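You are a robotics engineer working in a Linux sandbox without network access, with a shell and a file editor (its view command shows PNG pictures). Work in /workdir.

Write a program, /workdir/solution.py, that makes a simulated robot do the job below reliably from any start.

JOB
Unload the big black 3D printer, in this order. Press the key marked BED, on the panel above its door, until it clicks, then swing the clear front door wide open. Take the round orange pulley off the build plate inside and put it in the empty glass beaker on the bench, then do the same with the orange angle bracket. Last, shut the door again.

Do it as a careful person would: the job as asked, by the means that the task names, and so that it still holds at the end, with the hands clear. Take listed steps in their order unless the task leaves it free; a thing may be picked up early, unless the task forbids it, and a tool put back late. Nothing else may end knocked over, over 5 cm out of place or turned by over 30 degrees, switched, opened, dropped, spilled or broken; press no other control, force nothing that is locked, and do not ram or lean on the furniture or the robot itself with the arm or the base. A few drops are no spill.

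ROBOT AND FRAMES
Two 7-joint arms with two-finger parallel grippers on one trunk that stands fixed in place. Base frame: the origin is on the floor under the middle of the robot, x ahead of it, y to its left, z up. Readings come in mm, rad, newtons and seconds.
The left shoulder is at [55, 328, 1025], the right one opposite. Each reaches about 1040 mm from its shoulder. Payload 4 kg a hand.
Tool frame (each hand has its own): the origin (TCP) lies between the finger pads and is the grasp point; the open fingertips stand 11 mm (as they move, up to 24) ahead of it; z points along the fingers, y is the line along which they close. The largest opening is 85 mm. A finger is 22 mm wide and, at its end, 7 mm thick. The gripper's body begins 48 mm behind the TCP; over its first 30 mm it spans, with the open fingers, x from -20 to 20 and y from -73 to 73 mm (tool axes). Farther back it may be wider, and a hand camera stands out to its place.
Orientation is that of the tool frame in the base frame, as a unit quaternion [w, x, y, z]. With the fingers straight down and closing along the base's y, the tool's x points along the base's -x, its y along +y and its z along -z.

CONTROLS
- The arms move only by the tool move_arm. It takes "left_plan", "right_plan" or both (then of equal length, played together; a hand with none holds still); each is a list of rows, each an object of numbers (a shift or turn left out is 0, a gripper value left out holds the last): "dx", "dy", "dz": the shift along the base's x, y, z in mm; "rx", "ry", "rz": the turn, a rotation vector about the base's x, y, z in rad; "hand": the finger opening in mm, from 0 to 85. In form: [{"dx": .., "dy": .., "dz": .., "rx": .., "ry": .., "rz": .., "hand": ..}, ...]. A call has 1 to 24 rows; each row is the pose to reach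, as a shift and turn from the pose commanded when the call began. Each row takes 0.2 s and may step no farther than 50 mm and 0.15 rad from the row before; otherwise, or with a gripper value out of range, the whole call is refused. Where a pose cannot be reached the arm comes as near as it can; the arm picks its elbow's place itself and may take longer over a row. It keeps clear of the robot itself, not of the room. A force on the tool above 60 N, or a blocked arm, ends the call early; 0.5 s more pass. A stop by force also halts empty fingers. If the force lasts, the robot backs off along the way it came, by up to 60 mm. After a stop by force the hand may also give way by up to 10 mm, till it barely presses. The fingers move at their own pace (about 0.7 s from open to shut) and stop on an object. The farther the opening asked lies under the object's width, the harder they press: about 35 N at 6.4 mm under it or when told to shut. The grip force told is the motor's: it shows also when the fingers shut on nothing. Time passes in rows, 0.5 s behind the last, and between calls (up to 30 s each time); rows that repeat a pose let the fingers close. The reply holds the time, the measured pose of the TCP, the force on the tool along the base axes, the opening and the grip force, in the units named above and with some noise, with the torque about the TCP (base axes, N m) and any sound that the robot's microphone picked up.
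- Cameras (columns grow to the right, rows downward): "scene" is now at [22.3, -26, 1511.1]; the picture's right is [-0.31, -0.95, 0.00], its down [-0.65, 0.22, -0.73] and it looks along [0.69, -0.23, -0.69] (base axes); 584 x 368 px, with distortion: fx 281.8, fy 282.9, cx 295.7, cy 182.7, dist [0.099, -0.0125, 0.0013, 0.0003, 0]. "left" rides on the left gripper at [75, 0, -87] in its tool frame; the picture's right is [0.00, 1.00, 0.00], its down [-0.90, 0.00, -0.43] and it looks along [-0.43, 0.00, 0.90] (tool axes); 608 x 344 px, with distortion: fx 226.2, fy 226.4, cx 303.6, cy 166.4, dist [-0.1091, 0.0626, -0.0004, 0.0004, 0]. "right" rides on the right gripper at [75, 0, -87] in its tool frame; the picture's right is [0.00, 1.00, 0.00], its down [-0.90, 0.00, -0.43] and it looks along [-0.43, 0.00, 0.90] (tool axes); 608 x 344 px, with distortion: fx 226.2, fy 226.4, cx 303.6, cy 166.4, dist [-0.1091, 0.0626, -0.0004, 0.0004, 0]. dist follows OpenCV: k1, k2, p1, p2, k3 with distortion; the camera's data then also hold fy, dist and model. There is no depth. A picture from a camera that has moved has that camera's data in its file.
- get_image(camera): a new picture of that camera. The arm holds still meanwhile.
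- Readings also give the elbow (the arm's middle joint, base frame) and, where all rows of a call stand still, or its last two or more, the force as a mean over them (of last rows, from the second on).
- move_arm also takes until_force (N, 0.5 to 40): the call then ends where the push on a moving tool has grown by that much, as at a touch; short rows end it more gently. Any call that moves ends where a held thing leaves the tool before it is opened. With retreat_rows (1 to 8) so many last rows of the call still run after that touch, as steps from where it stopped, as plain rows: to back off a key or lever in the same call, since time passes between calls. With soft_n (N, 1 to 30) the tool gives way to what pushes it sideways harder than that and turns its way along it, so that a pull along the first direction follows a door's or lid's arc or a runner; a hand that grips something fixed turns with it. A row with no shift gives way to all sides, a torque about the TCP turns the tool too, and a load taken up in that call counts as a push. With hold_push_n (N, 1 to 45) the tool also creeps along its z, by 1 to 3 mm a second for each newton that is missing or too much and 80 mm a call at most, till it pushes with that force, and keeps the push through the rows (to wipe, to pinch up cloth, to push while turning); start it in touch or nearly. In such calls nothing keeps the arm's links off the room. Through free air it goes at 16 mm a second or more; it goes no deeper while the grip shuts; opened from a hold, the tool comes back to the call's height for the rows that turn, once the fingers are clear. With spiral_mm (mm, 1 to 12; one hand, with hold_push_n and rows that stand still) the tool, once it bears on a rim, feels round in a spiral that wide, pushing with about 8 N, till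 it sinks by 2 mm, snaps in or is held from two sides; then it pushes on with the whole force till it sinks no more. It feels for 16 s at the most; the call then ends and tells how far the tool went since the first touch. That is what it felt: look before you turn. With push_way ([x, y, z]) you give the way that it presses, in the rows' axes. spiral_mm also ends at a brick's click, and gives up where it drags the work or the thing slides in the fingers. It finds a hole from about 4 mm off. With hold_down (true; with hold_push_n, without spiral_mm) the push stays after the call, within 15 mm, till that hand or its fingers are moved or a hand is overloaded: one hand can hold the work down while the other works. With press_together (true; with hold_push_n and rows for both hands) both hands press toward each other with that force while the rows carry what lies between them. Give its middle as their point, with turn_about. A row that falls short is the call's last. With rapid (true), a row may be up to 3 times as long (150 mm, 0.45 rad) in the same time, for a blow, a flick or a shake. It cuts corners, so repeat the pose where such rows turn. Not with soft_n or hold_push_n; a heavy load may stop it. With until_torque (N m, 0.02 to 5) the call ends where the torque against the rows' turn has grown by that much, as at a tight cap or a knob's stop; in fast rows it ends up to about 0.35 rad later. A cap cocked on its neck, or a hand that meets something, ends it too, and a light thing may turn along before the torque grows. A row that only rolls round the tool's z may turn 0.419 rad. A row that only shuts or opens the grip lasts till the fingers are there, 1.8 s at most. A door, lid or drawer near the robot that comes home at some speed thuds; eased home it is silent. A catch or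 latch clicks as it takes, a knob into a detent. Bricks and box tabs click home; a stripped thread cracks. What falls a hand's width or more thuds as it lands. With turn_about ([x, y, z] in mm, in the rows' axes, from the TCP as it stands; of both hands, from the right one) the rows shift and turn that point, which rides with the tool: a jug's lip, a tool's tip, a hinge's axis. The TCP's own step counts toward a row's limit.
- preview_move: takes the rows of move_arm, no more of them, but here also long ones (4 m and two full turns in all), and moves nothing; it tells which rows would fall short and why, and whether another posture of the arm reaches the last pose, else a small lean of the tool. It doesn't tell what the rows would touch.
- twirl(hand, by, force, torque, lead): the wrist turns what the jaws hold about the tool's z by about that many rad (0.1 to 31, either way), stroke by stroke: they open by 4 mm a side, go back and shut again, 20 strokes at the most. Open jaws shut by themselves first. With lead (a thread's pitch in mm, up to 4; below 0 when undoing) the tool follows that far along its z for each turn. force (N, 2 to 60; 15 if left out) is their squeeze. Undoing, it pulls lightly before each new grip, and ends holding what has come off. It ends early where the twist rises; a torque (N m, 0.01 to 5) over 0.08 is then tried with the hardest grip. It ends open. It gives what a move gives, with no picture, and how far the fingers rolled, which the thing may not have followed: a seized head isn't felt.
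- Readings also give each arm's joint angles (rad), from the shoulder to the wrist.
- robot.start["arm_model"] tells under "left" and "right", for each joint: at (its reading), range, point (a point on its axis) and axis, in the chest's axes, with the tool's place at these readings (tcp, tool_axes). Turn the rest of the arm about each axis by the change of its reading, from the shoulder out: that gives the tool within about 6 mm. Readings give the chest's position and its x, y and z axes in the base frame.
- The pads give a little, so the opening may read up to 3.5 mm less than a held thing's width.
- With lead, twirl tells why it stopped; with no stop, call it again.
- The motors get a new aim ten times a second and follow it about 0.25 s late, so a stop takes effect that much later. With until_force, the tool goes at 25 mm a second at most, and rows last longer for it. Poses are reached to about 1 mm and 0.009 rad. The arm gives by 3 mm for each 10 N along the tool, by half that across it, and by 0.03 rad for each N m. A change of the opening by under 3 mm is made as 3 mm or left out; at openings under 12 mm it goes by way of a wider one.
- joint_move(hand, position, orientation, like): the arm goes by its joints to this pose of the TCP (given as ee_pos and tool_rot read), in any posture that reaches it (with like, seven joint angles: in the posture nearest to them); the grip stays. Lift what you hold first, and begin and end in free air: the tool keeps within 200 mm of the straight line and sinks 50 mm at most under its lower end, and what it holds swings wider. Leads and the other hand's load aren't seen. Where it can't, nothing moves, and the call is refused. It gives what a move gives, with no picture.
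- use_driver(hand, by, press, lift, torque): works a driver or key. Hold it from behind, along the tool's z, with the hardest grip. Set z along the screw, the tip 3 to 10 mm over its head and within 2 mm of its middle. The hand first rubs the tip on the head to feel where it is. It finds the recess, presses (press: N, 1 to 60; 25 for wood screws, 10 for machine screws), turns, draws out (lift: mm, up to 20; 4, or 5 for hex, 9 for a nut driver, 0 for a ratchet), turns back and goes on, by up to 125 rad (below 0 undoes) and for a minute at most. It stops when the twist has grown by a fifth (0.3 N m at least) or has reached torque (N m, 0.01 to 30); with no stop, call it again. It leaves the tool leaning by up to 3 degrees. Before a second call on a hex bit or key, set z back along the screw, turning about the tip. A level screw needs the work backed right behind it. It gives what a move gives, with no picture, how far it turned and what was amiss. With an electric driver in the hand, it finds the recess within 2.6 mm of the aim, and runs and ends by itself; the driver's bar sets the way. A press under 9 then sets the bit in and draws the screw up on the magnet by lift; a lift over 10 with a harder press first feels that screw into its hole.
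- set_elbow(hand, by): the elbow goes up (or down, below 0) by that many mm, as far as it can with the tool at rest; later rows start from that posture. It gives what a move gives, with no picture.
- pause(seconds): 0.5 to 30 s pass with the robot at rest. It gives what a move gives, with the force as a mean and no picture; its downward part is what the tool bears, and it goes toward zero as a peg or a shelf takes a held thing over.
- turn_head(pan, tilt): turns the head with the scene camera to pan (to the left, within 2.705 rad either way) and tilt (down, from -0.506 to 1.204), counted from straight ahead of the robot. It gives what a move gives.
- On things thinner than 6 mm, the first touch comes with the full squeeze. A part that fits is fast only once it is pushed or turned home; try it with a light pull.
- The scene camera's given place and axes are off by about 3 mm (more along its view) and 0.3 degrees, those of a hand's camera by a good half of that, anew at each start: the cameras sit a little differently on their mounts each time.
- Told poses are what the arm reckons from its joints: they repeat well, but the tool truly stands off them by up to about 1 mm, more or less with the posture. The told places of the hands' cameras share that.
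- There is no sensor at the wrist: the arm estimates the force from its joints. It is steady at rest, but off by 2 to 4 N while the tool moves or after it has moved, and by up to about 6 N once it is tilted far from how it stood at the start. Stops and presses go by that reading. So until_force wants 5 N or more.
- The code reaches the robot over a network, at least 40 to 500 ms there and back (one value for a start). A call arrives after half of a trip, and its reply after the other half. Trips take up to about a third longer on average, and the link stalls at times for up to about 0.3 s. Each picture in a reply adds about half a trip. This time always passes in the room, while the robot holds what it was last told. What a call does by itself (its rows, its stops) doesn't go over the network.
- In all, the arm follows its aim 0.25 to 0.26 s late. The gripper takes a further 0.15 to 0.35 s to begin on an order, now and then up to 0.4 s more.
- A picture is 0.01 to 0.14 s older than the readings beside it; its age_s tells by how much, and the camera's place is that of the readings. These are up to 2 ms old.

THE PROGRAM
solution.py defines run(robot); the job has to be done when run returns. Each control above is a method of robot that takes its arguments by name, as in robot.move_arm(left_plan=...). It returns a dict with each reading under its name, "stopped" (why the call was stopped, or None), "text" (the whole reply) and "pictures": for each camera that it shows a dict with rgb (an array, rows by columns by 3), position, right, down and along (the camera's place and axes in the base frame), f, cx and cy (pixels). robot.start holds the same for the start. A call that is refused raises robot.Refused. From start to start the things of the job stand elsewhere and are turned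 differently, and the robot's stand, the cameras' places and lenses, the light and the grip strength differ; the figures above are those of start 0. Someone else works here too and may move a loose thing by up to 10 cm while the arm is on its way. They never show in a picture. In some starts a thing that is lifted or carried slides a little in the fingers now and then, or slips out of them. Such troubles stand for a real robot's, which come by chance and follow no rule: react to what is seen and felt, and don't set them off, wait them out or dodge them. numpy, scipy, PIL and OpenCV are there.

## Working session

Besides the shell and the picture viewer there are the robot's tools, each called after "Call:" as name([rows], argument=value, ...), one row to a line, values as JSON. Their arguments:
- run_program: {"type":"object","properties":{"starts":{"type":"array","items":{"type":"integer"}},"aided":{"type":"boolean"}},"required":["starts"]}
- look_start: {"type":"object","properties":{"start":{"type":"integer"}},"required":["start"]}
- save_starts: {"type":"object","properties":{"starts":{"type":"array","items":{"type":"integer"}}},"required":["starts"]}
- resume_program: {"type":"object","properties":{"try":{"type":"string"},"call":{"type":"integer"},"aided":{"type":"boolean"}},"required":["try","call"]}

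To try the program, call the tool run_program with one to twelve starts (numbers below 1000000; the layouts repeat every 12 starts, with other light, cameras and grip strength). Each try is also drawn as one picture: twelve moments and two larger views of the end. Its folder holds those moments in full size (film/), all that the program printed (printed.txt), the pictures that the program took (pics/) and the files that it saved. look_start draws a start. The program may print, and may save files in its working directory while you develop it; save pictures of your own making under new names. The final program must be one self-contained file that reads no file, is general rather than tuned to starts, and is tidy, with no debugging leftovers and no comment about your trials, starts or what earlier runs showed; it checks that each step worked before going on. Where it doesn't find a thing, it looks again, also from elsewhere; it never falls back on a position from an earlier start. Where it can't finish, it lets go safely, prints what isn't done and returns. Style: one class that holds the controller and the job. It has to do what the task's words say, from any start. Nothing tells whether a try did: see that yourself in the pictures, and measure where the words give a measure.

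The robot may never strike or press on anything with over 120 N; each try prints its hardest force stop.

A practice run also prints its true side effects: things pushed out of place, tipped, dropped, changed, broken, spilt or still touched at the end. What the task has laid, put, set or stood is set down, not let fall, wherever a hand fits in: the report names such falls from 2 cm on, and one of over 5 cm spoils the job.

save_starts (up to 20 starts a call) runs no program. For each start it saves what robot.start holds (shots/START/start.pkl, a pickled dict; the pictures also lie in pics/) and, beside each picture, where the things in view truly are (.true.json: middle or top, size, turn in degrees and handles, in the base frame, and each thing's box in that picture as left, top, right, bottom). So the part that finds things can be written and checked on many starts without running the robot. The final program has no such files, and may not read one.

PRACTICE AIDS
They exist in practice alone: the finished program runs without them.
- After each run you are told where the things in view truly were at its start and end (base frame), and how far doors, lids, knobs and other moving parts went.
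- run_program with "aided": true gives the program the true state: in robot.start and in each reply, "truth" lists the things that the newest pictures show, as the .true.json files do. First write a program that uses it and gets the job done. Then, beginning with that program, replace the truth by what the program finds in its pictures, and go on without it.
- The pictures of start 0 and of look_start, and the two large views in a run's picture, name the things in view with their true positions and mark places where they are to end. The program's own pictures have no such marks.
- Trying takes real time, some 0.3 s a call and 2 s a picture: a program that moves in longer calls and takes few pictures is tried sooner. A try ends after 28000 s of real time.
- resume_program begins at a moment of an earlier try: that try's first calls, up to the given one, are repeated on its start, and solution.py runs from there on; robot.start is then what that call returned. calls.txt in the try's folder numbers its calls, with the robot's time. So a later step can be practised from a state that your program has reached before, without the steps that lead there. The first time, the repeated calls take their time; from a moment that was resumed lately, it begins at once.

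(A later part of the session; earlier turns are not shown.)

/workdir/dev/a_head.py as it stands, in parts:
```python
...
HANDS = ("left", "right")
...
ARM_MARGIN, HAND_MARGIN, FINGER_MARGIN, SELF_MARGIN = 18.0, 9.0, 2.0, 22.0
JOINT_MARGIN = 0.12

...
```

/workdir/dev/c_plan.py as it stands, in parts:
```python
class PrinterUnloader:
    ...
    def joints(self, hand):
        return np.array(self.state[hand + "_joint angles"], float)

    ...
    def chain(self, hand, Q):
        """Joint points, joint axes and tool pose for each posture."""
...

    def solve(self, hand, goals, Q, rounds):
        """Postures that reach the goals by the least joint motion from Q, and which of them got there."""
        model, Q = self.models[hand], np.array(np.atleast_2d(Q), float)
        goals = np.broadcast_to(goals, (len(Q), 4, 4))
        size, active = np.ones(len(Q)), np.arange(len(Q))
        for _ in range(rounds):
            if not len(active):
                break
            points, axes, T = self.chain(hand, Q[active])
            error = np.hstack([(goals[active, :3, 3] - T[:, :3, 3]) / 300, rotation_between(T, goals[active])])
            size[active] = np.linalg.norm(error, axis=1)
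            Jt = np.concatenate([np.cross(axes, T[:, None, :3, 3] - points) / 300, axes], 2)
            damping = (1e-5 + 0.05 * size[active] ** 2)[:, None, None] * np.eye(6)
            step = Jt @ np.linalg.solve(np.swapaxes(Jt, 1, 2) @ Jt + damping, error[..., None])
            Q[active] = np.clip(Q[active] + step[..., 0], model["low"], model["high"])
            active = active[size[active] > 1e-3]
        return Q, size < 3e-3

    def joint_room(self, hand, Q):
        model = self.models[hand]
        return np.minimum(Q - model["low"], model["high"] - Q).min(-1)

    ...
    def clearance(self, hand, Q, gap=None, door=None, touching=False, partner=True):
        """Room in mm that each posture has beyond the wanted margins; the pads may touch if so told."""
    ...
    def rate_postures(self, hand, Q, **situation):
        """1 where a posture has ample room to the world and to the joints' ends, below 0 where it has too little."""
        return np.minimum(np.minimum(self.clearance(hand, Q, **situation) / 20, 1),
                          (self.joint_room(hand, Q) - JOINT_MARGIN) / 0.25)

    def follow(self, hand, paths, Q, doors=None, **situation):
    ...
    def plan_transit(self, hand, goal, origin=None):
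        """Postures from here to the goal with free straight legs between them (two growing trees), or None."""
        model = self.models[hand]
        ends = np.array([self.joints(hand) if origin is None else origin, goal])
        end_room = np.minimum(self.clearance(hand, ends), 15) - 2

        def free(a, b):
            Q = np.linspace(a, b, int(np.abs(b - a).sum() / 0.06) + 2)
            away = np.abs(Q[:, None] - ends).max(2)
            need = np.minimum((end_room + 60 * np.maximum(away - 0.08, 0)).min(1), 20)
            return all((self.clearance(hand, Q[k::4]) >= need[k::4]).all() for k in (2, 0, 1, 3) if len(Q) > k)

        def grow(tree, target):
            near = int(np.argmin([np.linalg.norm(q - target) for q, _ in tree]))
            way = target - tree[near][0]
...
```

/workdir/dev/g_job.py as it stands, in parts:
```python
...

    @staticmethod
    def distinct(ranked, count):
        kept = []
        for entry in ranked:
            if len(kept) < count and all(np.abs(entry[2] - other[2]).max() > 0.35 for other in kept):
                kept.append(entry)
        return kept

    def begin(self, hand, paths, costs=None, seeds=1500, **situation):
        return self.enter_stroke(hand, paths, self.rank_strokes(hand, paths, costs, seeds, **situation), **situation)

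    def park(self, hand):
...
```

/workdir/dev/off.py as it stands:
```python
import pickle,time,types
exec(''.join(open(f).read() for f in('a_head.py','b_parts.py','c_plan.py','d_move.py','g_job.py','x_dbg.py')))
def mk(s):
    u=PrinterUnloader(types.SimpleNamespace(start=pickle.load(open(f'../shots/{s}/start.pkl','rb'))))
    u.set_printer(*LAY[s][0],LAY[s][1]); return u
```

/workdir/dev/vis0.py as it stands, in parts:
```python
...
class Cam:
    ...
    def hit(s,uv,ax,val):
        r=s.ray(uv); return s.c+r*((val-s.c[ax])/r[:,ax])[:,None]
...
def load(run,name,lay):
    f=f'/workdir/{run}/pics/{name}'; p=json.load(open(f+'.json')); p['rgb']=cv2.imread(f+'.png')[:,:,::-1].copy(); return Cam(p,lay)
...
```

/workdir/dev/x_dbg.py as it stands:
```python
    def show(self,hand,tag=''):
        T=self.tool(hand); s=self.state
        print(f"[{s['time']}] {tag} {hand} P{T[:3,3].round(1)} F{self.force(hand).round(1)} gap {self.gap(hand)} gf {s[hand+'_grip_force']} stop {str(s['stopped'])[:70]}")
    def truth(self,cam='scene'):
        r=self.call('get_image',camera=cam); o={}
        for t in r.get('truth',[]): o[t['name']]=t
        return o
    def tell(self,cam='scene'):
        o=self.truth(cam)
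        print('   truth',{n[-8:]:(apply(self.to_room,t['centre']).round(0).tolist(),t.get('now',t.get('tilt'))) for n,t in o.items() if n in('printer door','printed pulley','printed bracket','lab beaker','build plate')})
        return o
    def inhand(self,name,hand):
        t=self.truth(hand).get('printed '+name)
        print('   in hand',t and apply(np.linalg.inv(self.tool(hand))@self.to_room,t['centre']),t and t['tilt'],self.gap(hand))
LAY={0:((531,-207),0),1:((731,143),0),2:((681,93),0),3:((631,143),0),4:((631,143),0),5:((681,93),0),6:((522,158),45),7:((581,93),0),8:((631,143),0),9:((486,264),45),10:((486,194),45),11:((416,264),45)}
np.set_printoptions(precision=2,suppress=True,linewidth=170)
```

View /workdir/pics/m1.png

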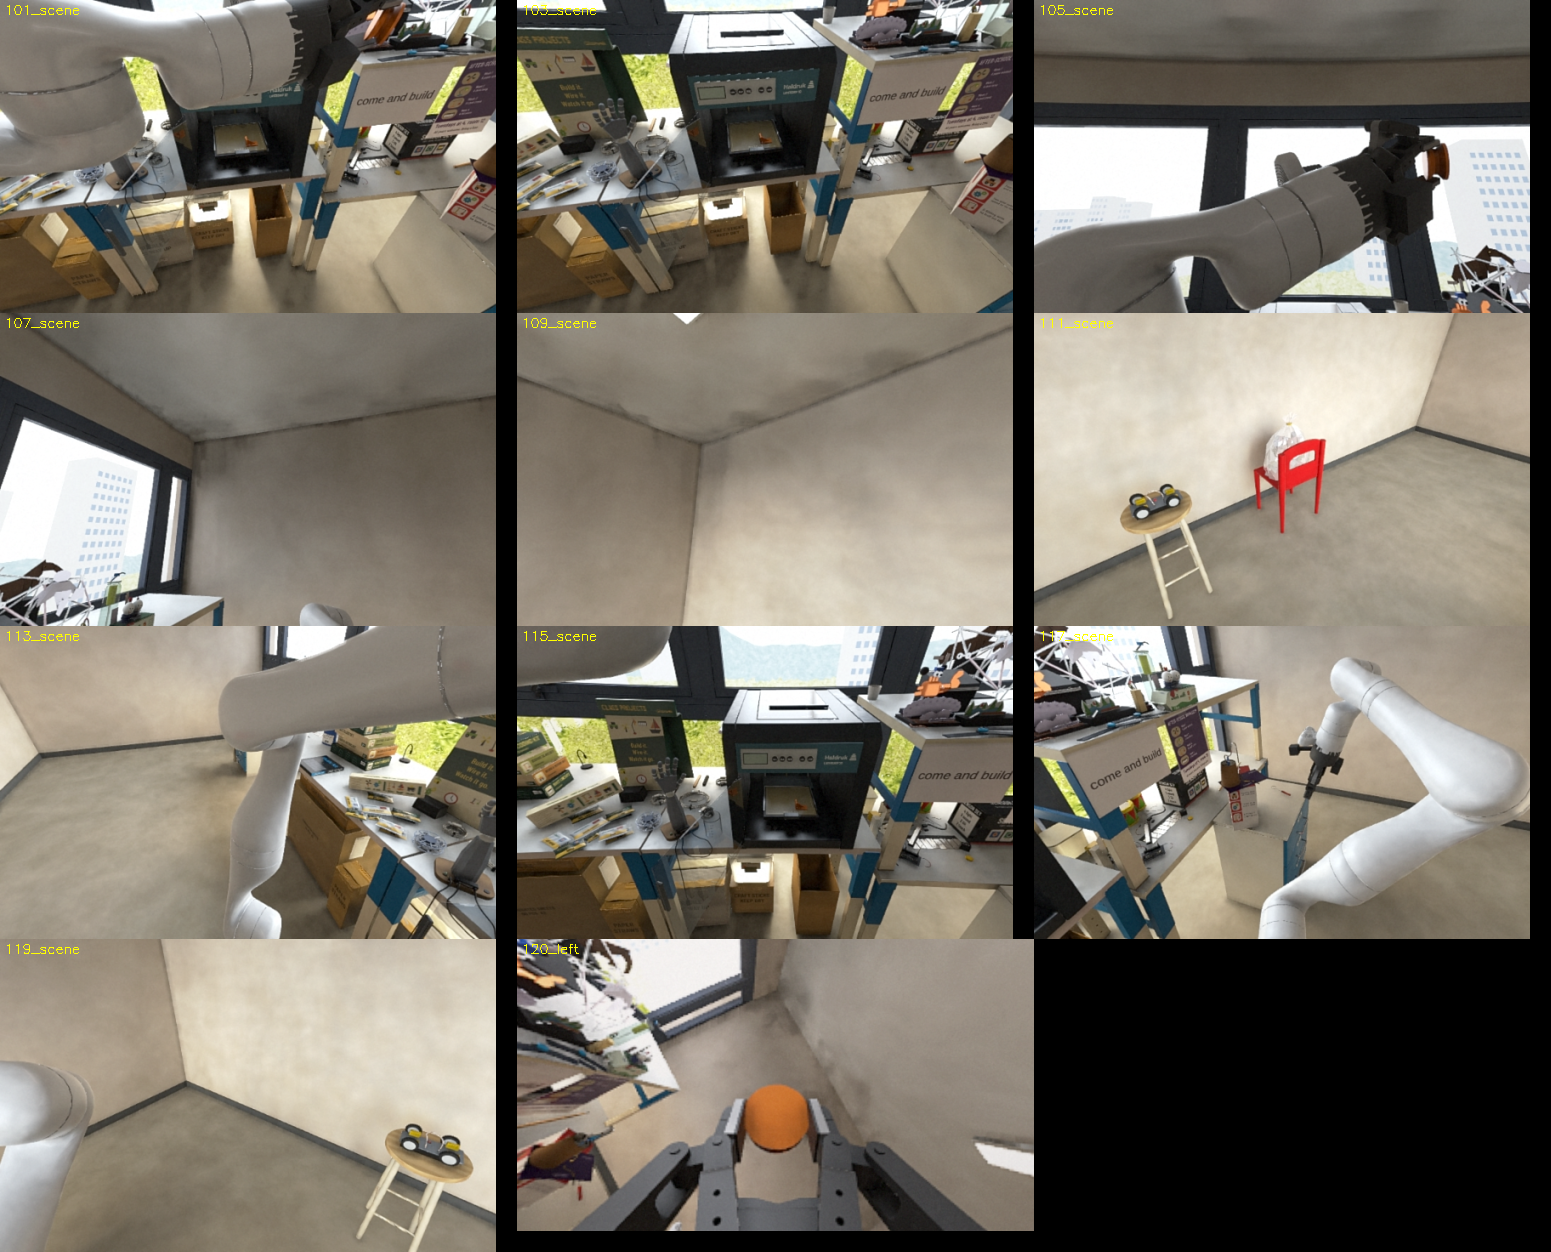

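```bash
cd /workdir/dev; python - <<'E'
s=open('c_plan.py').read()
s=s.replace('''            Jt = np.concatenate([np.cross(axes, T[:, None, :3, 3] - points) / 300, axes], 2)
''','''            Jt = self.joint_effects(points, axes, T)
''')
s=s.replace('''    def solve(self''','''    @staticmethod
    def joint_effects(points, axes, T):
        """The tool's shift (in units of 300 mm) and turn for a turn of each joint."""
        return np.concatenate([np.cross(axes, T[:, None, :3, 3] - points) / 300, axes], 2)

    def agility(self, hand, Q):
        """How far each posture is from a singular one, in which the arm can't hold the tool steady."""
        Jt = self.joint_effects(*self.chain(hand, Q))
        return np.sqrt(np.abs(np.linalg.eigvalsh(np.swapaxes(Jt, 1, 2) @ Jt)[:, 0]))

    def solve(self''')
s=s.replace('''        return np.minimum(np.minimum(self.clearance(hand, Q, **situation) / 20, 1),
                          (self.joint_room(hand, Q) - JOINT_MARGIN) / 0.25)
''','''        return np.minimum.reduce([np.ones(len(Q)), self.clearance(hand, Q, **situation) / 20,
                                  (self.joint_room(hand, Q) - JOINT_MARGIN) / 0.25,
                                  (self.agility(hand, Q) - LEAST_AGILITY) / 0.1])
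''')
s=s.replace('''            return all((self.clearance(hand, Q[k::4])''','''            if self.agility(hand, Q).min() < agility:
                return False
            return all((self.clearance(hand, Q[k::4])''')
s=s.replace('''        end_room = np.minimum(self.clearance(hand, ends), 15) - 2
''','''        end_room = np.minimum(self.clearance(hand, ends), 15) - 2
        agility = min(LEAST_AGILITY, 0.8 * self.agility(hand, ends).min())
''')
open('c_plan.py','w').write(s)
s=open('a_head.py').read()
s=s.replace("JOINT_MARGIN = 0.12","JOINT_MARGIN, LEAST_AGILITY = 0.12, 0.09")
open('a_head.py','w').write(s)
E
cat > t6.py <<'E'
exec(open('vis0.py').read())
LAY={2:((681,93),0)}
c=load('runs/014_start14','117_scene',LAY[2])
for n,uv,z in(('foot near',(1258-1034,892-626),0),('foot right',(1296-1034,905-626),0),('far foot',(1303-1034,862-626),0)):
    print(n,c.hit([np.array(uv)/.85],2,z))
for z in (600,700,800):
  print(z,c.hit(np.array([(1214-1034,822-626),(1285-1034,858-626),(1308-1034,797-626)])/.85,2,z).round())
for y in(-900,-1000,-1100): print(c.hit(np.array([(1232-1034,740-626),(1245-1034,828-626)])/.85,1,y).round())
exec(open('off.py').read())
for s in range(12):
    u=mk(s); print(s,[u.agility(h,u.joints(h)).round(2) for h in HANDS],end=' ')
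E
python t6.py
```

```text
foot near [[ -203.257 -1087.356     0.   ]]
foot right [[ -480.383 -1084.215     0.   ]]
far foot [[ -438.653 -1429.63      0.   ]]
600 [[   26. -1052.   600.]
 [ -455.  -933.   600.]
 [ -440. -1472.   600.]]
700 [[  -53.  -958.   700.]
 [ -482.  -852.   700.]
 [ -469. -1333.   700.]]
800 [[ -132.  -864.   800.]
 [ -509.  -771.   800.]
 [ -498. -1193.   800.]]
[[-258. -900. 1202.]
 [-269. -900.  770.]]
[[ -196. -1000.  1157.]
 [ -208. -1000.   665.]]
[[ -133. -1100.  1112.]
 [ -147. -1100.   560.]]
0 [array([0.2]), array([0.2])] 1 [array([0.17]), array([0.32])] 2 [array([0.3]), array([0.14])] 3 [array([0.23]), array([0.14])] 4 [array([0.29]), array([0.32])] 5 [array([0.25]), array([0.21])] 6 [array([0.33]), array([0.42])] 7 [array([0.23]), array([0.14])] 8 [array([0.31]), array([0.32])] 9 [array([0.31]), array([0.25])] 10 [array([0.25]), array([0.31])] 11 [array([0.49]), array([0.25])] 
```

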